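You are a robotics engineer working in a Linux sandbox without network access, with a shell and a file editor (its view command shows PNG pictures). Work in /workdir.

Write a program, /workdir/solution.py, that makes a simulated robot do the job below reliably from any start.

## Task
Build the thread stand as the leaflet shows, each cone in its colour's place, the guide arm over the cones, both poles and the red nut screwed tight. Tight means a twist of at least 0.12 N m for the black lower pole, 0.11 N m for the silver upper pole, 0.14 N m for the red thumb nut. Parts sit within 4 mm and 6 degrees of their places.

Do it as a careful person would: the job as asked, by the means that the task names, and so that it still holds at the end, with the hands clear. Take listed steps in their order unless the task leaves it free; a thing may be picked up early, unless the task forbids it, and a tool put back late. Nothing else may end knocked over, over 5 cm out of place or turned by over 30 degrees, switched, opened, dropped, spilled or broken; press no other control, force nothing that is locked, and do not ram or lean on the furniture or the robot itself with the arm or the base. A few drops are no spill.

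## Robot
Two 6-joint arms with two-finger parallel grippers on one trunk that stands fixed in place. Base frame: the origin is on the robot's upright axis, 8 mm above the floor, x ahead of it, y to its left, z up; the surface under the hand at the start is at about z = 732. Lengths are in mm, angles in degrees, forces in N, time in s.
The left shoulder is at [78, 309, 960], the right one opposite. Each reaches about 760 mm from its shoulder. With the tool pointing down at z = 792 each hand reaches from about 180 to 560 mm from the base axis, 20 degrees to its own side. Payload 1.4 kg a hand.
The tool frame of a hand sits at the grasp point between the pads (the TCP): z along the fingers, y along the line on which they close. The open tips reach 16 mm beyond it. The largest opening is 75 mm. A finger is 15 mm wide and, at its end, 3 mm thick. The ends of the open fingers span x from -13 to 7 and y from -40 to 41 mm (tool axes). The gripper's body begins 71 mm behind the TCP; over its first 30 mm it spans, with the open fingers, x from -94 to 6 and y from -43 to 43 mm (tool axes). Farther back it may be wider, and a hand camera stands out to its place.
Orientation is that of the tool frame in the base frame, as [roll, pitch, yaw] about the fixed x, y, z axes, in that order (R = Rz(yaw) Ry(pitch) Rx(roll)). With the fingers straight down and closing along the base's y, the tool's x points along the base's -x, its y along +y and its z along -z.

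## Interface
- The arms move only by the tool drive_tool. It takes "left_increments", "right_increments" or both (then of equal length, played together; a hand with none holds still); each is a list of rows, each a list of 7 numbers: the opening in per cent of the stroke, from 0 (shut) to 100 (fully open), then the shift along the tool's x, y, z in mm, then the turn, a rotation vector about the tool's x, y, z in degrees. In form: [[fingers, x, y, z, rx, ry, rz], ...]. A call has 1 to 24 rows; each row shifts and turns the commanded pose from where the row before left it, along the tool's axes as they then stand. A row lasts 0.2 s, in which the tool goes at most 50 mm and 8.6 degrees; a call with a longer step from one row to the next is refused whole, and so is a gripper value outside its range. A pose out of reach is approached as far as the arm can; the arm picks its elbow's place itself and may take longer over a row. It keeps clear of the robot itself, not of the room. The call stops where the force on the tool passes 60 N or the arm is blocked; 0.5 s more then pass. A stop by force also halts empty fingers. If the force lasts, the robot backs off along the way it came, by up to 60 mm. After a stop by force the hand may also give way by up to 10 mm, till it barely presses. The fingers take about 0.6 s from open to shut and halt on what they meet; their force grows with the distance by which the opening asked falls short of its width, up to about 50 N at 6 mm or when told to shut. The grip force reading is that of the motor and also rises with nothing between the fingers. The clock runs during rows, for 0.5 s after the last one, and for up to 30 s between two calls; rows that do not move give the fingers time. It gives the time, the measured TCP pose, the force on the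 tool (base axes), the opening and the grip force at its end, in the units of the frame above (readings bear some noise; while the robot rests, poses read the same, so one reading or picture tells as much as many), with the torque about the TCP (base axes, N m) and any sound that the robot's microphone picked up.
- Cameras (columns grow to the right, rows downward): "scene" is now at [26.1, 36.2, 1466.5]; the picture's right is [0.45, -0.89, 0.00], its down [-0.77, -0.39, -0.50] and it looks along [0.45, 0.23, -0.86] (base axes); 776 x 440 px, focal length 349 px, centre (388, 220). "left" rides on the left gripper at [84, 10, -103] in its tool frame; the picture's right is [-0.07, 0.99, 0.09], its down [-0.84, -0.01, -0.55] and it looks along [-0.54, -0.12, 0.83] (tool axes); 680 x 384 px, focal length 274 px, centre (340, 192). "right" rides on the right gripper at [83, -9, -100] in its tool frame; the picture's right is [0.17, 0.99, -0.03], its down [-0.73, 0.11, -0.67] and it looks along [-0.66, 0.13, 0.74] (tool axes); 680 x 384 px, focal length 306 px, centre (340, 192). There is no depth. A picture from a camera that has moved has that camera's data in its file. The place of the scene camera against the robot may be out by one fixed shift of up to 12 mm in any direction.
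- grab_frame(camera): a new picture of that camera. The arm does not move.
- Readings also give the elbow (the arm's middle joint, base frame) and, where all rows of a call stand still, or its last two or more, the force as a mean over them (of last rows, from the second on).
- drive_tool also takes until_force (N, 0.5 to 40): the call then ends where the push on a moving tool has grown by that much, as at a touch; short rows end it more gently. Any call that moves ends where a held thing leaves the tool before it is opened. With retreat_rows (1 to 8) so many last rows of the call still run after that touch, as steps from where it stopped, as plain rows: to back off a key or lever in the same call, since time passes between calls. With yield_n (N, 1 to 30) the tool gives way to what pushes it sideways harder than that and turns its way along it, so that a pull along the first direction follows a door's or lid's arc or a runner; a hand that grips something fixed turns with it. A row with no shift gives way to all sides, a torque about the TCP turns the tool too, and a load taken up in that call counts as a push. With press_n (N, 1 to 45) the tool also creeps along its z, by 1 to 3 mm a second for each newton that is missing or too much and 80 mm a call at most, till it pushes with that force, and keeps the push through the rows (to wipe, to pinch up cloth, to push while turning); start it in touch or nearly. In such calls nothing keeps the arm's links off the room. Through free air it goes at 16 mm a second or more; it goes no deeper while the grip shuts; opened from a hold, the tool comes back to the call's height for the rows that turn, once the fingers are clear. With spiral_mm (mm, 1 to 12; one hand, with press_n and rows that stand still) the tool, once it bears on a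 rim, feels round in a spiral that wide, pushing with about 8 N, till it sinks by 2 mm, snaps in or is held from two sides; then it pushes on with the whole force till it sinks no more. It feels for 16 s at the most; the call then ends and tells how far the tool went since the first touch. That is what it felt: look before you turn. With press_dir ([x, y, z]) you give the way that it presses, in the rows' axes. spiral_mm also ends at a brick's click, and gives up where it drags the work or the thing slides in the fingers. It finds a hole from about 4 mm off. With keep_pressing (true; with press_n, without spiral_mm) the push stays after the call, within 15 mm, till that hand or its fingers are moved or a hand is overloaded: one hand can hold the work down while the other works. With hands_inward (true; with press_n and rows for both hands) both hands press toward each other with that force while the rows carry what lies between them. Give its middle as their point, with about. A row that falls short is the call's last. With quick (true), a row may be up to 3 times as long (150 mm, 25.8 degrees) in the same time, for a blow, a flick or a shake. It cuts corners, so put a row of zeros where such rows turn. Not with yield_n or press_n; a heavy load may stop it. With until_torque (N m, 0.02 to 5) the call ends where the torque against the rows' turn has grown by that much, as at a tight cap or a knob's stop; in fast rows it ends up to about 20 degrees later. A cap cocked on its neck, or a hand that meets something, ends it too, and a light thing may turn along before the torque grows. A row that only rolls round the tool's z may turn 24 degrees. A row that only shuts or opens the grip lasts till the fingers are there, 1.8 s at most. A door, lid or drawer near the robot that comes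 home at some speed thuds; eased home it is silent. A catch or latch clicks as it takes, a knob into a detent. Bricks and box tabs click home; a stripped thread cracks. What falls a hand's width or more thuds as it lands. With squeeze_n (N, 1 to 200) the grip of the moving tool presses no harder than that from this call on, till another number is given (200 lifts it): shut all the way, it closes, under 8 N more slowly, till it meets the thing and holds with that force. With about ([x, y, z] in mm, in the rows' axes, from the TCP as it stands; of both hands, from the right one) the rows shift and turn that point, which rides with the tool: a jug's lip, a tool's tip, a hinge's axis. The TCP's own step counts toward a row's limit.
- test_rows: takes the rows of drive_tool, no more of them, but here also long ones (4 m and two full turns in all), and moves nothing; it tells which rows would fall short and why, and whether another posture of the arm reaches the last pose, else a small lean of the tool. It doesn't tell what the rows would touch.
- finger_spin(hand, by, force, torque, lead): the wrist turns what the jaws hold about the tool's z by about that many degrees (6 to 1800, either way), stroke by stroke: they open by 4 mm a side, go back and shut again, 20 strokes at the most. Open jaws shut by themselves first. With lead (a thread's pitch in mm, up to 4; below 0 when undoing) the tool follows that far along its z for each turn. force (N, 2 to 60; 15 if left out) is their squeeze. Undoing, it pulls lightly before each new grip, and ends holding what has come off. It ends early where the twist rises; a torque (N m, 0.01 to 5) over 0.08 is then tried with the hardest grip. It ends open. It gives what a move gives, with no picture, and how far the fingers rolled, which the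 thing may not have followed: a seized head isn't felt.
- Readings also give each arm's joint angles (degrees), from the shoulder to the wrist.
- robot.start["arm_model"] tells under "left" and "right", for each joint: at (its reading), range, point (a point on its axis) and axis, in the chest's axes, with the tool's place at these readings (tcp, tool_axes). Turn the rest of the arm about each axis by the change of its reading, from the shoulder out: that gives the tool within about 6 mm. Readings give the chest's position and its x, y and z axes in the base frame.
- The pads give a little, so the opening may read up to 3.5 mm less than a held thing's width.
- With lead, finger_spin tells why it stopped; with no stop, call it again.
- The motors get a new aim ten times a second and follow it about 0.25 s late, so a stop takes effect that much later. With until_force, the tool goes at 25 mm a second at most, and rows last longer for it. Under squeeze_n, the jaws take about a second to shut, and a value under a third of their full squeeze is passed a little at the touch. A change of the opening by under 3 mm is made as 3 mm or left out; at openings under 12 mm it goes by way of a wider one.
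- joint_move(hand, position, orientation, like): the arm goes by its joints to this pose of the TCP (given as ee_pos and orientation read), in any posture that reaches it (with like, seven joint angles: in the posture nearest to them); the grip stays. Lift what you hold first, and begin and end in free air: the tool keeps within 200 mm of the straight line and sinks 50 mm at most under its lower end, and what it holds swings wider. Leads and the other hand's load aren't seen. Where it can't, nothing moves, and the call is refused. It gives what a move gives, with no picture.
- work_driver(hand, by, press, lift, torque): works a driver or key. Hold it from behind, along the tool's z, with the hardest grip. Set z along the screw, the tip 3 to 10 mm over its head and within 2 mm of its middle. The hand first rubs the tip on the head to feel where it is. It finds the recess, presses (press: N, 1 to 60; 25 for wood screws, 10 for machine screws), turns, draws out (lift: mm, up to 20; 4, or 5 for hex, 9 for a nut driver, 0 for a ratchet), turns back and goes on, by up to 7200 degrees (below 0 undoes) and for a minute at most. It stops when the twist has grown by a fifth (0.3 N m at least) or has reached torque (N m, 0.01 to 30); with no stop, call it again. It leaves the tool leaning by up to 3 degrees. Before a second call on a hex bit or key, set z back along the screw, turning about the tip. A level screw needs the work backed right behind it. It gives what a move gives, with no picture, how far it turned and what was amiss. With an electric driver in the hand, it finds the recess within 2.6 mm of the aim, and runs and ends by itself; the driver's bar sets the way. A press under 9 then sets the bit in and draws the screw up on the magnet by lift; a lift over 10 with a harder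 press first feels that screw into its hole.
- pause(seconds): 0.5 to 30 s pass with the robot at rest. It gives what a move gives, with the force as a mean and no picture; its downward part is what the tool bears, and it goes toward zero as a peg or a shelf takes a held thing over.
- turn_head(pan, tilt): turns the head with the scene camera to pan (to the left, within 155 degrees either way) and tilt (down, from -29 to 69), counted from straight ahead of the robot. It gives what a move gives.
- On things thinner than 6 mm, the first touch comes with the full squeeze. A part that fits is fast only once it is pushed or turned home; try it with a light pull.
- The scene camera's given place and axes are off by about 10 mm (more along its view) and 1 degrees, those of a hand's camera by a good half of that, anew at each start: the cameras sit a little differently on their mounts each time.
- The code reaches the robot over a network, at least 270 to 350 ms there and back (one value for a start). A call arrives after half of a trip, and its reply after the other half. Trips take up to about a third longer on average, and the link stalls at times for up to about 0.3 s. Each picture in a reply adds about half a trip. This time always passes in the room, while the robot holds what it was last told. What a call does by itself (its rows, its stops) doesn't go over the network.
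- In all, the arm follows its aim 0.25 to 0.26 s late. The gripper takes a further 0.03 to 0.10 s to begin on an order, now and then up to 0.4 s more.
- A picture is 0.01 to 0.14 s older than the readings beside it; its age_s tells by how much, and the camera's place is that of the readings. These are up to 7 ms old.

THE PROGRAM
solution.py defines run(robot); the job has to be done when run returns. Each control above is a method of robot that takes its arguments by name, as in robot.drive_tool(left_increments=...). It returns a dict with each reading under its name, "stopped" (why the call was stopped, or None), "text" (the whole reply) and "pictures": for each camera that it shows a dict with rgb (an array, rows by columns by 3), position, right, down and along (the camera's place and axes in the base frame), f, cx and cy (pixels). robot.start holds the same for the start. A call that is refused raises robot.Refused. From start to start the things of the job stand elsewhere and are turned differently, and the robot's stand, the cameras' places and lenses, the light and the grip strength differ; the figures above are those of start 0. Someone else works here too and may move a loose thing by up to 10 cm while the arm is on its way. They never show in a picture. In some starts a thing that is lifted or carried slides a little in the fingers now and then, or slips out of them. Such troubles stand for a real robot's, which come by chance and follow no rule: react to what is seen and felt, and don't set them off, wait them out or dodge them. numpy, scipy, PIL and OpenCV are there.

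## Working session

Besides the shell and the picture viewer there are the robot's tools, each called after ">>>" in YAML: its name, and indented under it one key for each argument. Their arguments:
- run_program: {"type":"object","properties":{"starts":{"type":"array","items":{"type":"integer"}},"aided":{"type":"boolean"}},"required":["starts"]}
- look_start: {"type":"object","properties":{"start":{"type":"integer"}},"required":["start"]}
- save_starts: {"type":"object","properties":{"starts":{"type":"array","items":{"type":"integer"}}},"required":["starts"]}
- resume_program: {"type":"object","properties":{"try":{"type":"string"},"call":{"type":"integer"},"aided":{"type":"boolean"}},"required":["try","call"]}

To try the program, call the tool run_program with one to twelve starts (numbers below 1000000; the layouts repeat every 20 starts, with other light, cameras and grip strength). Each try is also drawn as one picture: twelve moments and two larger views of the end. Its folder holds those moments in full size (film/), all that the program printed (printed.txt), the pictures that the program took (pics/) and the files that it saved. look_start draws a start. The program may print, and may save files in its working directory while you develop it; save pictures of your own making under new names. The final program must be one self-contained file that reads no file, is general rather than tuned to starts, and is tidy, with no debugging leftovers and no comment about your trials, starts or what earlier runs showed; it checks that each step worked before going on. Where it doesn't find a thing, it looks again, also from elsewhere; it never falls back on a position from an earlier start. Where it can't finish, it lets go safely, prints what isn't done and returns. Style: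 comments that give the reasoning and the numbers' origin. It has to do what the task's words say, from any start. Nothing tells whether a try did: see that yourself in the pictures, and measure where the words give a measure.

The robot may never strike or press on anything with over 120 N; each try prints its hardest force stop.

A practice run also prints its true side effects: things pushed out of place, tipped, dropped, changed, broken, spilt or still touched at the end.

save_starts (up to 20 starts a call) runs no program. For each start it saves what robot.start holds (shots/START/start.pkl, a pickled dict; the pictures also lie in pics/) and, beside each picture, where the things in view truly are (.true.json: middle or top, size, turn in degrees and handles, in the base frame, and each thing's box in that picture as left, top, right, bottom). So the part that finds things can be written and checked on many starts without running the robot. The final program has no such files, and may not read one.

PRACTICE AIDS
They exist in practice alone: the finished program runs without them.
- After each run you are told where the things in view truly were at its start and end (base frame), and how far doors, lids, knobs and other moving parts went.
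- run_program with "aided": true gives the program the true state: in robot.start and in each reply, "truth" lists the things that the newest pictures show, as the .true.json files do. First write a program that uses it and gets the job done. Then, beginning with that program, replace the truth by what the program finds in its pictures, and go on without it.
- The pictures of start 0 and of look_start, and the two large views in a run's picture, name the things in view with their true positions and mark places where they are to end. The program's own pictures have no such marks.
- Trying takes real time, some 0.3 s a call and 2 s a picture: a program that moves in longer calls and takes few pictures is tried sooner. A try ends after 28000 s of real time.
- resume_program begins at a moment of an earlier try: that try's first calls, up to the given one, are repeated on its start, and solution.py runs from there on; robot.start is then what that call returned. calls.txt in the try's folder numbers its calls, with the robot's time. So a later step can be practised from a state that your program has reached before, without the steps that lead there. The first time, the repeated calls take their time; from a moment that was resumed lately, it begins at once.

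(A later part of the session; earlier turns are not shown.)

>>> run_program:
  starts: [441,442,443,444,446,448,450,451,452,456]
  aided: true

```text
start 441: the program ran to its end; ended at 1117 s after 552 calls; force stops 0; side effects: none; picture: runs/032_start441/film.png
truly, at the start (base frame, mm): steel spindle middle [485.0, -87.0, 792.0], turned -9.0 degrees; black cone dish middle [287.0, 704.0, 741.0], turned -115.0 degrees; white cone centre middle [353.0, 371.0, 747.0], turned 149.0 degrees; teal thread cone middle [276.0, 382.0, 784.0], turned -53.0 degrees; steel spindle middle [505.0, -130.0, 792.0], turned 1.0 degrees; black cone dish middle [494.0, 706.0, 741.0], turned 12.0 degrees; white cone centre middle [666.0, 202.0, 747.0], turned -164.0 degrees; cream thread cone middle [464.0, 428.0, 784.0], turned 108.0 degrees; steel spindle middle [524.0, -173.0, 792.0], turned 74.0 degrees; black cone dish middle [469.0, 583.0, 741.0], turned -77.0 degrees; white cone centre middle [268.0, 522.0, 747.0], turned 1.0 degrees; orange thread cone middle [324.0, 460.0, 784.0], turned 92.0 degrees; green guide arm middle [329.0, 194.0, 742.0], turned 90.0 degrees; pink thread eyelet middle [591.0, 38.0, 739.0], turned -14.0 degrees; pink thread eyelet middle [369.0, 13.0, 739.0], turned -57.0 degrees; pink thread eyelet middle [316.0, -72.0, 739.0], turned -15.0 degrees
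truly, at the end (base frame, mm): steel spindle middle [535.0, 100.0, 755.0], turned -4.0 degrees; black cone dish middle [287.0, 704.0, 741.0], turned -115.0 degrees; white cone centre middle [353.0, 371.0, 747.0], turned 149.0 degrees; teal thread cone middle [276.0, 382.0, 784.0], turned -53.0 degrees; steel spindle middle [516.0, 91.0, 788.0], turned 23.0 degrees; black cone dish middle [494.0, 706.0, 741.0], turned 12.0 degrees; white cone centre middle [666.0, 202.0, 747.0], turned -164.0 degrees; cream thread cone middle [464.0, 428.0, 784.0], turned 108.0 degrees; steel spindle middle [479.0, -6.0, 736.0], turned -130.0 degrees; black cone dish middle [469.0, 583.0, 741.0], turned -77.0 degrees; white cone centre middle [268.0, 522.0, 747.0], turned 1.0 degrees; orange thread cone middle [324.0, 460.0, 784.0], turned 92.0 degrees; green guide arm middle [329.0, 194.0, 742.0], turned 90.0 degrees; pink thread eyelet middle [369.0, 13.0, 739.0], turned -57.0 degrees; pink thread eyelet middle [316.0, -72.0, 739.0], turned -15.0 degrees; black lower pole middle [595.0, 167.0, 825.0], turned -4.0 degrees
failed 8 Trouble('no hand can bring a spindle to its seat')

start 442: the program ran to its end; ended at 1254 s after 603 calls; force stops 0; side effects: none; picture: runs/032_start442/film.png
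truly, at the start (base frame, mm): steel spindle middle [458.0, -99.0, 795.0], turned 79.0 degrees; black cone dish middle [296.0, 652.0, 744.0], turned -101.0 degrees; white cone centre middle [328.0, 338.0, 750.0], turned 179.0 degrees; teal thread cone middle [536.0, 478.0, 788.0], turned -7.0 degrees; steel spindle middle [487.0, -137.0, 795.0], turned -138.0 degrees; black cone dish middle [372.0, 577.0, 744.0], turned -140.0 degrees; white cone centre middle [287.0, 458.0, 750.0], turned -166.0 degrees; cream thread cone middle [445.0, 474.0, 788.0], turned -55.0 degrees; steel spindle middle [515.0, -175.0, 795.0], turned 152.0 degrees; black cone dish middle [570.0, 625.0, 744.0], turned -147.0 degrees; white cone centre middle [437.0, 362.0, 750.0], turned 143.0 degrees; orange thread cone middle [358.0, 433.0, 788.0], turned 54.0 degrees; green guide arm middle [330.0, 166.0, 745.0], turned 66.0 degrees; pink thread eyelet middle [483.0, 9.0, 743.0], turned 62.0 degrees; pink thread eyelet middle [297.0, -67.0, 743.0], turned -42.0 degrees; pink thread eyelet middle [321.0, 245.0, 743.0], turned -85.0 degrees
truly, at the end (base frame, mm): steel spindle middle [478.0, 86.0, 758.0], turned 180.0 degrees; black cone dish middle [296.0, 652.0, 744.0], turned -101.0 degrees; white cone centre middle [328.0, 338.0, 750.0], turned 179.0 degrees; teal thread cone middle [536.0, 478.0, 788.0], turned -7.0 degrees; steel spindle middle [441.0, -6.0, 740.0], turned 127.0 degrees; black cone dish middle [372.0, 577.0, 744.0], turned -140.0 degrees; white cone centre middle [287.0, 458.0, 750.0], turned -166.0 degrees; cream thread cone middle [445.0, 474.0, 788.0], turned -55.0 degrees; steel spindle middle [305.0, 0.0, 740.0], turned 41.0 degrees; black cone dish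 middle [570.0, 625.0, 744.0], turned -147.0 degrees; white cone centre middle [437.0, 362.0, 750.0], turned 143.0 degrees; orange thread cone middle [358.0, 433.0, 788.0], turned 54.0 degrees; green guide arm middle [330.0, 166.0, 745.0], turned 66.0 degrees; black lower pole middle [539.0, 180.0, 829.0], turned -137.0 degrees; silver upper pole middle [570.0, -134.0, 820.0], turned -64.0 degrees; red thumb nut middle [517.0, -256.0, 765.0], turned -2.0 degrees
failed 8 Trouble('no hand can bring a spindle to its seat')

start 443: the program ran to its end; ended at 1336 s after 648 calls; force stops 0; side effects: none; picture: runs/032_start443/film.png
truly, at the start (base frame, mm): steel spindle middle [514.0, -127.0, 807.0], turned -1.0 degrees; black cone dish middle [262.0, 609.0, 756.0], turned 55.0 degrees; white cone centre middle [393.0, 525.0, 762.0], turned -81.0 degrees; teal thread cone middle [321.0, 345.0, 799.0], turned 104.0 degrees; steel spindle middle [493.0, -170.0, 807.0], turned 146.0 degrees; black cone dish middle [377.0, 673.0, 756.0], turned -75.0 degrees; white cone centre middle [457.0, 595.0, 762.0], turned -127.0 degrees; cream thread cone middle [317.0, 442.0, 799.0], turned -126.0 degrees; steel spindle middle [471.0, -212.0, 807.0], turned -95.0 degrees; black cone dish middle [547.0, 384.0, 756.0], turned -16.0 degrees; white cone centre middle [428.0, 411.0, 762.0], turned 104.0 degrees; orange thread cone middle [595.0, 536.0, 799.0], turned 153.0 degrees; green guide arm middle [338.0, 164.0, 757.0], turned 99.0 degrees; pink thread eyelet middle [451.0, 40.0, 754.0], turned 27.0 degrees; pink thread eyelet middle [488.0, -14.0, 754.0], turned -170.0 degrees; black lower pole middle [550.0, -201.0, 833.0], turned -130.0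 degrees
truly, at the end (base frame, mm): steel spindle middle [579.0, 123.0, 770.0], turned 166.0 degrees; black cone dish middle [262.0, 609.0, 756.0], turned 55.0 degrees; white cone centre middle [393.0, 525.0, 762.0], turned -81.0 degrees; teal thread cone middle [321.0, 345.0, 799.0], turned 104.0 degrees; steel spindle middle [626.0, 109.0, 803.0], turned 173.0 degrees; black cone dish middle [377.0, 673.0, 756.0], turned -75.0 degrees; white cone centre middle [457.0, 595.0, 762.0], turned -127.0 degrees; cream thread cone middle [317.0, 442.0, 799.0], turned -126.0 degrees; steel spindle middle [520.0, 101.0, 751.0], turned -145.0 degrees; black cone dish middle [547.0, 384.0, 756.0], turned -16.0 degrees; white cone centre middle [428.0, 411.0, 762.0], turned 104.0 degrees; orange thread cone middle [595.0, 536.0, 799.0], turned 153.0 degrees; green guide arm middle [338.0, 164.0, 757.0], turned 99.0 degrees; pink thread eyelet middle [451.0, 40.0, 754.0], turned 27.0 degrees; pink thread eyelet middle [488.0, -14.0, 754.0], turned -170.0 degrees; pink thread eyelet middle [396.0, 7.0, 754.0], turned 136.0 degrees
failed 8 Trouble("the way to the spindle isn't free")

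start 444: the program ran to its end; ended at 1238 s after 663 calls; force stops 0; side effects: none; picture: runs/032_start444/film.png
truly, at the start (base frame, mm): steel spindle middle [399.0, -240.0, 807.0], turned -29.0 degrees; black cone dish middle [308.0, 540.0, 756.0], turned -38.0 degrees; white cone centre middle [299.0, 299.0, 762.0], turned 81.0 degrees; teal thread cone middle [388.0, 320.0, 799.0], turned 150.0 degrees; steel spindle middle [397.0, -287.0, 807.0], turned -129.0 degrees; black cone dish middle [454.0, 442.0, 756.0], turned -139.0 degrees; white cone centre middle [390.0, 222.0, 762.0], turned -140.0 degrees; orange thread cone middle [290.0, 366.0, 799.0], turned -27.0 degrees; steel spindle middle [396.0, -334.0, 807.0], turned 7.0 degrees; black cone dish middle [606.0, 488.0, 756.0], turned -72.0 degrees; white cone centre middle [568.0, 202.0, 762.0], turned 105.0 degrees; cream thread cone middle [577.0, 273.0, 799.0], turned -62.0 degrees; green guide arm middle [258.0, 56.0, 757.0], turned -95.0 degrees; pink thread eyelet middle [257.0, -145.0, 755.0], turned 89.0 degrees; pink thread eyelet middle [305.0, -54.0, 755.0], turned 59.0 degrees; pink thread eyelet middle [533.0, -137.0, 755.0], turned -175.0 degrees
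truly, at the end (base frame, mm): steel spindle middle [601.0, -180.0, 752.0], turned -26.0 degrees; black cone dish middle [308.0, 540.0, 756.0], turned -38.0 degrees; white cone centre middle [299.0, 299.0, 762.0], turned 81.0 degrees; teal thread cone middle [388.0, 320.0, 799.0], turned 150.0 degrees; steel spindle middle [475.0, 29.0, 803.0], turned -89.0 degrees; black cone dish middle [454.0, 442.0, 756.0], turned -139.0 degrees; white cone centre middle [390.0, 222.0, 762.0], turned -140.0 degrees; orange thread cone middle [290.0, 366.0, 799.0], turned -27.0 degrees; steel spindle middle [327.0, -133.0, 752.0], turned 98.0 degrees; black cone dish middle [606.0, 488.0, 756.0], turned -72.0 degrees; white cone centre middle [568.0, 202.0, 762.0], turned 105.0 degrees; cream thread cone middle [577.0, 273.0, 799.0], turned -62.0 degrees; green guide arm middle [258.0, 56.0, 757.0], turned -95.0 degrees; pink thread eyelet middle [257.0, -145.0, 755.0], turned 89.0 degrees; pink thread eyelet middle [305.0, -54.0, 755.0], turned 59.0 degrees; black lower pole middle [545.0, 46.0, 840.0], turned 109.0 degrees
failed 8 Trouble('no hand can bring a spindle to its seat')

start 446: the program ran to its end; ended at 389 s after 174 calls; force stops 0; side effects: none; picture: runs/032_start446/film.png
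truly, at the start (base frame, mm): steel spindle middle [502.0, -99.0, 794.0], turned 23.0 degrees; black cone dish middle [323.0, 625.0, 744.0], turned -96.0 degrees; white cone centre middle [396.0, 362.0, 749.0], turned 21.0 degrees; teal thread cone middle [612.0, 385.0, 786.0], turned 166.0 degrees; steel spindle middle [486.0, -142.0, 794.0], turned -95.0 degrees; black cone dish middle [467.0, 543.0, 744.0], turned 95.0 degrees; white cone centre middle [634.0, 583.0, 749.0], turned 148.0 degrees; orange thread cone middle [509.0, 392.0, 786.0], turned -104.0 degrees; steel spindle middle [469.0, -186.0, 794.0], turned 145.0 degrees; black cone dish middle [608.0, 516.0, 744.0], turned 97.0 degrees; white cone centre middle [365.0, 458.0, 749.0], turned -10.0 degrees; cream thread cone middle [283.0, 494.0, 786.0], turned -163.0 degrees; green guide arm middle [309.0, 184.0, 745.0], turned -92.0 degrees; pink thread eyelet middle [316.0, -287.0, 742.0], turned 20.0 degrees; pink thread eyelet middle [344.0, -11.0, 742.0], turned -86.0 degrees; pink thread eyelet middle [391.0, -296.0, 742.0], turned 28.0 degrees
truly, at the end (base frame, mm): steel spindle middle [502.0, -99.0, 794.0], turned 23.0 degrees; black cone dish middle [323.0, 625.0, 744.0], turned -96.0 degrees; white cone centre middle [396.0, 362.0, 749.0], turned 21.0 degrees; teal thread cone middle [612.0, 385.0, 786.0], turned 166.0 degrees; steel spindle middle [485.0, -142.0, 794.0], turned -95.0 degrees; black cone dish middle [467.0, 543.0, 744.0], turned 95.0 degrees; white cone centre middle [634.0, 583.0, 749.0], turned 148.0 degrees; orange thread cone middle [509.0, 392.0, 786.0], turned -104.0 degrees; steel spindle middle [469.0, -186.0, 794.0], turned 145.0 degrees; black cone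 dish middle [608.0, 516.0, 744.0], turned 97.0 degrees; white cone centre middle [365.0, 458.0, 749.0], turned -10.0 degrees; cream thread cone middle [283.0, 494.0, 786.0], turned -163.0 degrees; green guide arm middle [309.0, 184.0, 745.0], turned -92.0 degrees; black lower pole middle [577.0, -135.0, 764.0], turned 81.0 degrees; silver upper pole middle [532.0, -146.0, 818.0], turned -148.0 degrees; red thumb nut middle [403.0, -206.0, 763.0], turned 137.0 degrees
failed 5 Trouble('no hand can bring a lower pole to its seat')

start 448: the program ran to its end; ended at 1435 s after 754 calls; force stops 1, the hardest at 66 N; side effects: none; picture: runs/032_start448/film.png
truly, at the start (base frame, mm): steel spindle middle [491.0, -155.0, 801.0], turned -53.0 degrees; black cone dish middle [387.0, 592.0, 749.0], turned 113.0 degrees; white cone centre middle [451.0, 470.0, 755.0], turned -3.0 degrees; teal thread cone middle [568.0, 455.0, 793.0], turned 136.0 degrees; steel spindle middle [477.0, -201.0, 801.0], turned -176.0 degrees; black cone dish middle [508.0, 601.0, 749.0], turned -82.0 degrees; white cone centre middle [652.0, 270.0, 755.0], turned -61.0 degrees; cream thread cone middle [342.0, 306.0, 793.0], turned 162.0 degrees; steel spindle middle [463.0, -246.0, 801.0], turned 22.0 degrees; black cone dish middle [636.0, 595.0, 749.0], turned -60.0 degrees; white cone centre middle [637.0, 59.0, 755.0], turned 62.0 degrees; orange thread cone middle [662.0, 384.0, 793.0], turned 20.0 degrees; green guide arm middle [362.0, 162.0, 750.0], turned -95.0 degrees; pink thread eyelet middle [327.0, -244.0, 748.0], turned 72.0 degrees; pink thread eyelet middle [364.0, 119.0, 748.0], turned 176.0 degrees; pink thread eyelet middle [637.0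, -78.0, 748.0], turned 64.0 degrees
truly, at the end (base frame, mm): steel spindle middle [778.0, -145.0, 745.0], turned 152.0 degrees; black cone dish middle [387.0, 592.0, 749.0], turned 113.0 degrees; white cone centre middle [451.0, 470.0, 755.0], turned -3.0 degrees; teal thread cone middle [568.0, 455.0, 793.0], turned 136.0 degrees; steel spindle middle [490.0, 22.0, 797.0], turned -157.0 degrees; black cone dish middle [508.0, 601.0, 749.0], turned -82.0 degrees; white cone centre middle [652.0, 270.0, 755.0], turned -61.0 degrees; cream thread cone middle [342.0, 306.0, 793.0], turned 162.0 degrees; steel spindle middle [428.0, -119.0, 766.0], turned 65.0 degrees; black cone dish middle [636.0, 595.0, 749.0], turned -60.0 degrees; white cone centre middle [637.0, 59.0, 755.0], turned 62.0 degrees; orange thread cone middle [662.0, 384.0, 793.0], turned 20.0 degrees; green guide arm middle [362.0, 162.0, 750.0], turned -95.0 degrees; pink thread eyelet middle [327.0, -244.0, 748.0], turned 72.0 degrees; pink thread eyelet middle [364.0, 119.0, 748.0], turned 176.0 degrees; pink thread eyelet middle [770.0, -184.0, 747.0], turned 62.0 degrees
failed 8 Trouble('the spindle is no longer where it was')

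start 450: the program ran to its end; ended at 1031 s after 567 calls; force stops 0; side effects: none; picture: runs/032_start450/film.png
truly, at the start (base frame, mm): steel spindle middle [488.0, -85.0, 805.0], turned -149.0 degrees; black cone dish middle [327.0, 501.0, 755.0], turned 88.0 degrees; white cone centre middle [264.0, 381.0, 760.0], turned 169.0 degrees; orange thread cone middle [412.0, 523.0, 798.0], turned 138.0 degrees; steel spindle middle [482.0, -131.0, 805.0], turned 153.0 degrees; black cone dish middle [415.0, 605.0, 755.0], turned 108.0 degrees; white cone centre middle [284.0, 305.0, 760.0], turned -62.0 degrees; teal thread cone middle [518.0, 484.0, 798.0], turned -149.0 degrees; steel spindle middle [475.0, -177.0, 805.0], turned -20.0 degrees; black cone dish middle [512.0, 407.0, 755.0], turned -68.0 degrees; white cone centre middle [374.0, 313.0, 760.0], turned 74.0 degrees; cream thread cone middle [341.0, 375.0, 798.0], turned -52.0 degrees; green guide arm middle [337.0, 121.0, 756.0], turned 89.0 degrees; pink thread eyelet middle [527.0, -17.0, 753.0], turned -84.0 degrees; pink thread eyelet middle [360.0, -140.0, 753.0], turned 2.0 degrees; pink thread eyelet middle [618.0, -217.0, 753.0], turned -119.0 degrees
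truly, at the end (base frame, mm): steel spindle middle [538.0, 103.0, 801.0], turned -122.0 degrees; black cone dish middle [327.0, 501.0, 755.0], turned 88.0 degrees; white cone centre middle [264.0, 381.0, 760.0], turned 169.0 degrees; orange thread cone middle [412.0, 523.0, 798.0], turned 138.0 degrees; steel spindle middle [470.0, 44.0, 750.0], turned -129.0 degrees; black cone dish middle [415.0, 605.0, 755.0], turned 108.0 degrees; white cone centre middle [284.0, 305.0, 760.0], turned -62.0 degrees; teal thread cone middle [518.0, 484.0, 798.0], turned -149.0 degrees; steel spindle middle [502.0, 177.0, 801.0], turned 15.0 degrees; black cone dish middle [512.0, 407.0, 755.0], turned -68.0 degrees; white cone centre middle [374.0, 313.0, 760.0], turned 74.0 degrees; cream thread cone middle [341.0, 375.0, 798.0], turned -52.0 degrees; green guide arm middle [337.0, 121.0, 756.0], turned 89.0 degrees; pink thread eyelet middle [527.0, -17.0, 753.0], turned -84.0 degrees; pink thread eyelet middle [360.0, -140.0, 753.0], turned 2.0 degrees; pink thread eyelet middle [618.0, -217.0, 753.0], turned -119.0 degrees
failed 9 Trouble('no hand can bring a spindle to its seat')

start 451: the program ran to its end; ended at 1181 s after 547 calls; force stops 0; side effects: none; picture: runs/032_start451/film.png
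truly, at the start (base frame, mm): steel spindle middle [326.0, -199.0, 804.0], turned 152.0 degrees; black cone dish middle [227.0, 566.0, 753.0], turned 25.0 degrees; white cone centre middle [279.0, 111.0, 759.0], turned 117.0 degrees; teal thread cone middle [274.0, 391.0, 796.0], turned 11.0 degrees; steel spindle middle [330.0, -246.0, 804.0], turned -99.0 degrees; black cone dish middle [335.0, 510.0, 753.0], turned -88.0 degrees; white cone centre middle [260.0, 232.0, 759.0], turned 179.0 degrees; cream thread cone middle [289.0, 315.0, 796.0], turned -4.0 degrees; steel spindle middle [335.0, -293.0, 804.0], turned -82.0 degrees; black cone dish middle [521.0, 360.0, 753.0], turned -81.0 degrees; white cone centre middle [534.0, 530.0, 759.0], turned -80.0 degrees; orange thread cone middle [359.0, 347.0, 796.0], turned 69.0 degrees; green guide arm middle [290.0, -33.0, 754.0], turned -80.0 degrees; pink thread eyelet middle [236.0, 9.0, 756.0], turned -161.0 degrees; pink thread eyelet middle [567.0, -61.0, 751.0], turned 44.0 degrees; black lower pole middle [400.0, -192.0, 830.0], turned -35.0 degrees
truly, at the end (base frame, mm): steel spindle middle [439.0, -93.0, 748.0], turned 132.0 degrees; black cone dish middle [227.0, 566.0, 753.0], turned 25.0 degrees; white cone centre middle [279.0, 111.0, 759.0], turned 117.0 degrees; teal thread cone middle [274.0, 391.0, 796.0], turned 11.0 degrees; steel spindle middle [468.0, 18.0, 800.0], turned -65.0 degrees; black cone dish middle [335.0, 510.0, 753.0], turned -88.0 degrees; white cone centre middle [260.0, 232.0, 759.0], turned 179.0 degrees; cream thread cone middle [289.0, 315.0, 796.0], turned -4.0 degrees; steel spindle middle [348.0, 28.0, 748.0], turned 51.0 degrees; black cone dish middle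 [521.0, 360.0, 753.0], turned -81.0 degrees; white cone centre middle [534.0, 530.0, 759.0], turned -80.0 degrees; orange thread cone middle [359.0, 347.0, 796.0], turned 69.0 degrees; green guide arm middle [290.0, -33.0, 754.0], turned -80.0 degrees; pink thread eyelet middle [439.0, -240.0, 751.0], turned -117.0 degrees; pink thread eyelet middle [236.0, 9.0, 756.0], turned -161.0 degrees; pink thread eyelet middle [567.0, -61.0, 751.0], turned 44.0 degrees
failed 8 Trouble('the spindle slipped out of the fingers')

start 452: the program ran to its end; ended at 1164 s after 611 calls; force stops 0; side effects: boot rivet8 was pushed out of place; picture: runs/032_start452/film.png
truly, at the start (base frame, mm): steel spindle middle [459.0, -92.0, 807.0], turned -145.0 degrees; black cone dish middle [391.0, 454.0, 755.0], turned 149.0 degrees; white cone centre middle [456.0, 615.0, 760.0], turned -30.0 degrees; teal thread cone middle [540.0, 317.0, 800.0], turned 13.0 degrees; steel spindle middle [454.0, -141.0, 807.0], turned -30.0 degrees; black cone dish middle [655.0, 648.0, 755.0], turned -13.0 degrees; white cone centre middle [387.0, 661.0, 760.0], turned -112.0 degrees; cream thread cone middle [365.0, 280.0, 800.0], turned -88.0 degrees; steel spindle middle [450.0, -190.0, 807.0], turned 160.0 degrees; black cone dish middle [634.0, 461.0, 755.0], turned -88.0 degrees; white cone centre middle [636.0, 352.0, 760.0], turned 169.0 degrees; orange thread cone middle [513.0, 498.0, 800.0], turned 30.0 degrees; green guide arm middle [362.0, 143.0, 756.0], turned -81.0 degrees; pink thread eyelet middle [599.0, 49.0, 753.0], turned 89.0 degrees; pink thread eyelet middle [462.0, -295.0, 753.0], turned -40.0 degrees; pink thread eyelet middle [306.0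, -233.0, 753.0], turned -104.0 degrees
truly, at the end (base frame, mm): steel spindle middle [307.0, -48.0, 750.0], turned 136.0 degrees; black cone dish middle [391.0, 454.0, 755.0], turned 149.0 degrees; white cone centre middle [456.0, 615.0, 760.0], turned -30.0 degrees; teal thread cone middle [540.0, 317.0, 800.0], turned 13.0 degrees; steel spindle middle [476.0, 46.0, 803.0], turned -12.0 degrees; black cone dish middle [655.0, 648.0, 755.0], turned -13.0 degrees; white cone centre middle [387.0, 661.0, 760.0], turned -112.0 degrees; cream thread cone middle [365.0, 280.0, 800.0], turned -88.0 degrees; steel spindle middle [412.0, -11.0, 750.0], turned -130.0 degrees; black cone dish middle [634.0, 461.0, 755.0], turned -88.0 degrees; white cone centre middle [636.0, 352.0, 760.0], turned 169.0 degrees; orange thread cone middle [513.0, 498.0, 800.0], turned 30.0 degrees; green guide arm middle [362.0, 143.0, 756.0], turned -81.0 degrees; pink thread eyelet middle [462.0, -295.0, 753.0], turned -40.0 degrees; pink thread eyelet middle [306.0, -233.0, 753.0], turned -104.0 degrees; black lower pole middle [560.0, 123.0, 842.0], turned -62.0 degrees
failed 8 Trouble('the spindle slipped out of the fingers')

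start 456: the program ran to its end; ended at 458 s after 203 calls; force stops 0; side effects: none; picture: runs/032_start456/film.png
truly, at the start (base frame, mm): steel spindle middle [406.0, -238.0, 796.0], turned 84.0 degrees; black cone dish middle [458.0, 491.0, 746.0], turned 2.0 degrees; white cone centre middle [321.0, 210.0, 751.0], turned 70.0 degrees; teal thread cone middle [474.0, 324.0, 789.0], turned -180.0 degrees; steel spindle middle [401.0, -284.0, 796.0], turned 19.0 degrees; black cone dish middle [555.0, 508.0, 746.0], turned -103.0 degrees; white cone centre middle [498.0, 259.0, 751.0], turned -35.0 degrees; cream thread cone middle [593.0, 172.0, 789.0], turned -53.0 degrees; steel spindle middle [396.0, -331.0, 796.0], turned -53.0 degrees; black cone dish middle [565.0, 389.0, 746.0], turned -118.0 degrees; white cone centre middle [571.0, 278.0, 751.0], turned -170.0 degrees; orange thread cone middle [349.0, 359.0, 789.0], turned -83.0 degrees; green guide arm middle [308.0, 3.0, 747.0], turned -95.0 degrees; pink thread eyelet middle [301.0, 1.0, 749.0], turned 31.0 degrees; pink thread eyelet middle [431.0, -440.0, 744.0], turned 84.0 degrees; pink thread eyelet middle [352.0, -146.0, 744.0], turned 129.0 degrees
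truly, at the end (base frame, mm): steel spindle middle [405.0, -238.0, 796.0], turned 84.0 degrees; black cone dish middle [458.0, 491.0, 746.0], turned 2.0 degrees; white cone centre middle [321.0, 210.0, 751.0], turned 70.0 degrees; teal thread cone middle [474.0, 324.0, 789.0], turned -180.0 degrees; steel spindle middle [401.0, -284.0, 796.0], turned 19.0 degrees; black cone dish middle [555.0, 508.0, 746.0], turned -103.0 degrees; white cone centre middle [498.0, 259.0, 751.0], turned -35.0 degrees; cream thread cone middle [593.0, 172.0, 789.0], turned -53.0 degrees; steel spindle middle [396.0, -331.0, 796.0], turned -53.0 degrees; black cone dish middle [565.0, 389.0, 746.0], turned -118.0 degrees; white cone centre middle [571.0, 278.0, 751.0], turned -170.0 degrees; orange thread cone middle [349.0, 359.0, 789.0], turned -83.0 degrees; green guide arm middle [308.0, 3.0, 747.0], turned -95.0 degrees; pink thread eyelet middle [301.0, 1.0, 749.0], turned 31.0 degrees; pink thread eyelet middle [431.0, -440.0, 744.0], turned 84.0 degrees; pink thread eyelet middle [352.0, -146.0, 744.0], turned 129.0 degrees
failed 5 Trouble('no hand can bring a lower pole to its seat')
```

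```bash
cd /workdir && ls && ls runs | tail -30 && wc -l src/*
```

```text
__pycache__
ba.pkl
ba.py
ba2.py
build.sh
bz.py
chk.py
chk0.png
chk1.png
ckl.py
core.py
dl.py
dr.py
drop.py
dv.py
eng.py
err.py
err2.py
ex.py
f.sh
fall.py
ff.py
fs.py
full.py
fy.py
gy.py
hd.py
inhand.py
ins.sh
jumps.py
kfit.py
ld.py
lf.py
lg.py
lib0.py
m.png
mock.py
mont.py
nutlog.py
old16
old17
old19
old27
old28
p.py
p2.py
pics
poses.pkl
rec.py
rod.py
rp.py
rr.py
runs
rx.py
shots
sm.py
snap
snapt.py
solution.py
src
src_bak1
src_bak2
src_bak3
src_bak4
src_bak5
src_bak6
src_bak7
st.py
start0
stirx.py
stiry.py
sub.py
sv.py
svall.py
t1.py
t2.py
t3.py
t4.py
t5.py
tb.py
tr.py
tt.py
v
x.sh
yaws.py
029_start317
029_start318
029_start319
029_start320
030_start407
030_start409
030_start413
030_start414
030_start415
030_start416
030_start419
030_start420
031_start421
031_start422
031_start423
031_start424
031_start425
031_start426
031_start428
031_start436
032_start441
032_start442
032_start443
032_start444
032_start446
032_start448
032_start450
032_start451
032_start452
032_start456
   172 src/a_geom.py
   166 src/b_shapes.py
   339 src/c_kin.py
   326 src/d_world.py
   567 src/e_find.py
   225 src/f_motion.py
   183 src/g_look.py
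   230 src/h_plan.py
   385 src/i_skills.py
   229 src/j_main.py
  2822 total
```

```bash
cd /workdir && cat dl.py | head -60; cat full.py | head -120
```

```text
"""compact story of the steps with a drop or trouble, with the true pose of the part"""
import sys,re;sys.path[:0]=['/workdir']
from lg import *
def story(d,limit=40,only=None):
    L=readlog(d[5:]);lines=[];tr={};state={};hist={}
    for n,name,kw,r in L: hist[n]=r.get('truth',[])
    txt=re.sub(r'\n \[',' [',open(d+'/d/out.txt').read());kind=None;out=[];prev=None
    for l in txt.split('\n'):
        m=re.match(r'(\d+) +(.*)',l)
        if not m: continue
        n,s=int(m[1]),m[2]
        if s.startswith('== done'):
            if any('!!' in o for o in out) and (only is None or s.split()[2] in only): print(d[-3:],s[8:28],':',' ; '.join(out[:limit]))
            out=[];continue
        if re.match(r'refit|lower \d|stir|hover|stroke|final|> heard|pulled|skew|pinch',s): continue
        s=re.sub(r'(\d)\.\d+ ',r'\1 ',s) if not s.startswith('exam') else s
        s=re.sub(r'(\d\d)\.\d*',r'\1',s);s=re.sub(r"Hold\(hand='(.)\w+', height=([\d.]+), bite=[\d.]+, pitch=(-?\d+), side=(\w+)\)",r'\1 h\2 p\3',s)
        s=re.sub(r'Trying again: (the )?|array|np.float64|; the commanded.*|arm was stopped: ','',s);s=re.sub(r' +',' ',s).replace('[ ','[')
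        if s!=prev: out.append('%d %s'%(n,s[:90]))
        prev=s
if __name__=='__main__':
    for d in sorted(glob.glob(f'runs/{sys.argv[1]}*')): story(d,int(sys.argv[2]) if len(sys.argv)>2 else 40,sys.argv[3:] or None)
"""practice wrapper round core.build: log, overlays, checkpoints"""
import sys; sys.path.insert(0,'/workdir')
from dv import *
from rec import Rec
import core,traceback,builtins
S={}
def debug(*a):
    print(S['rig'].robot.n,*a,file=S['f'],flush=True)
def trace(rig,h,tag,thing,seat):
    r=rig.reply;extra=[l for l in r['text'].split('\n') if not l.startswith(('left','right','chest','head','t:')) and l.strip()]
    debug('  ',tag,turn(-Z*yaw_of(rig.arms[h].pose()))@(thing.point(thing.axis)-seat.entry()),'m %.2f'%(thing.match or 0),'F',r[h+'_force'],r[h+'_finger_gap'])
core.trace=trace;core.debug=debug;core.print=lambda *a:debug('!!',*a)
_ku=core.keep_up
def ku(w,v):
    before=list(w.things);f=_ku(w,v)
    if S:
        cv2.imwrite(f"d/o{S['rig'].robot.n:04d}.jpg",overlay(w,v),[1,88])
        gone=[(t.kind,t.pose()[:2,3].round().tolist()) for t in before if t not in w.things]
        if gone or not f: debug('forgot',gone,'found',len(f))
    return f
core.keep_up=ku
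_rf=core.refit
def rf(w,v,t):
    A=t.pose();m=t.support;ok=_rf(w,v,t)
    if ok and S and (t.parent is not w.table or apart(A,t.pose())[0]>4): debug('refit',t.kind,'%.1f mm %.1f deg'%apart(A,t.pose()),'%.2f>%.2f'%(m,t.support))
    return ok
core.refit=rf
_call=Rig.call
def call(self,c,**k):
    s=_call(self,c,**k);extra=[l for l in self.reply['text'].split('\n') if not l.startswith(('left','right','chest','head','t:')) and l.strip()]
    if extra: debug('  >',' | '.join(extra)[:160])
    return s
Rig.call=call
def ck(name):
    rig=S['rig'];robot=rig.robot;rig.robot=None;pickle.dump((robot.n,rig,S['res']),open(f'd/ck_{robot.n}.pkl','wb'));rig.robot=robot
    debug('== done',name,'t=%.0f'%rig.reply['t'],'real %.0f cpu %.0f'%(time.time()-S['t0'],time.process_time()))
class Enough(Exception): pass
def memo(f):
    def g(rig,*a,**k):
        i=S['i'];S['i']+=1
        if i<len(S['res']): return S['res'][i]
        if i>=S['upto']: raise Enough
        r=f(rig,*a,**k);S['res'].append(r)
        if i==0: debug(r,[(k,len(rig.world.all(k))) for k in KIT if len(rig.world.all(k))!=KIT[k]],'foot',rig.world.one('foot').pose()[:3,3],'size',rig.world.belief.x[rig.world.size])
        ck('%d %s'%(i,' '.join(getattr(x,'__name__',None) or getattr(x,'kind','') for x in a[:2])));return r
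    return g
core.persist=memo(core.persist)
def start(robot,path=None,upto=99):
    if path:
        n,rig,res=pickle.load(open(path,'rb'));rig.robot=Rec(robot,n)
        for t in rig.world.things: t.shape=SHAPES[t.kind]
    else: rig=Rig(Rec(robot));res=[]
    S.update(rig=rig,res=res,i=0,f=open('d/out.txt','w'),t0=time.time(),upto=upto);return rig
def go(robot,path=None,upto=99):
    rig=start(robot,path,upto)
    try:
        for _ in build(rig): pass
        debug('BUILT');print('built')
    except Enough: pass
    except Exception as e: debug('FAILED',traceback.format_exc()[-900:]);print('failed',S['i'],repr(e)[:150])
    try: clear_hands(rig,True);overlook(rig)
    except Exception as e: debug('END',repr(e))
    ck('end')
# forced slips, for practice: DROPS = step numbers in which the first carry loses its part
DROPS=set();RND=[None]
_play=Rig.play;_take=core.take;_go=Rig.go
def take(rig,thing,carry):
    _take(rig,thing,carry)
    if S['i']-1 in DROPS: DROPS.discard(S['i']-1);S['armed']=carry.hold.hand
def go_(self,hand,T):
    S['going']=True
    try: return _go(self,hand,T)
    finally: S['going']=False
def play(self,hand,rows,**o):
    if S.get('armed')==hand and S.get('going') and self.world.held(hand):
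        S['armed']=None
        RND[0]=np.random.default_rng(self.robot.n+int(self.reply['t']*10))
        k=max(1,int(len(rows)*RND[0].uniform(0.15,0.9)));_play(self,hand,rows[:k]+[[min(100,self.arms[hand].gap/0.75+35)]+r[1:] for r in rows[k:k+1]+[[0]*7]*2]);_play(self,hand,[[0]*7])
        t=self.world.held(hand);debug('DROP',t.kind,t.pose()[:3,3]-Z*self.world.table_z());return 'dropped'
    return _play(self,hand,rows,**o)
core.take=take;Rig.play=play;Rig.go=go_
def drops(robot,steps,upto=99,path=None):
    DROPS.update(steps);go(robot,path,upto)
```

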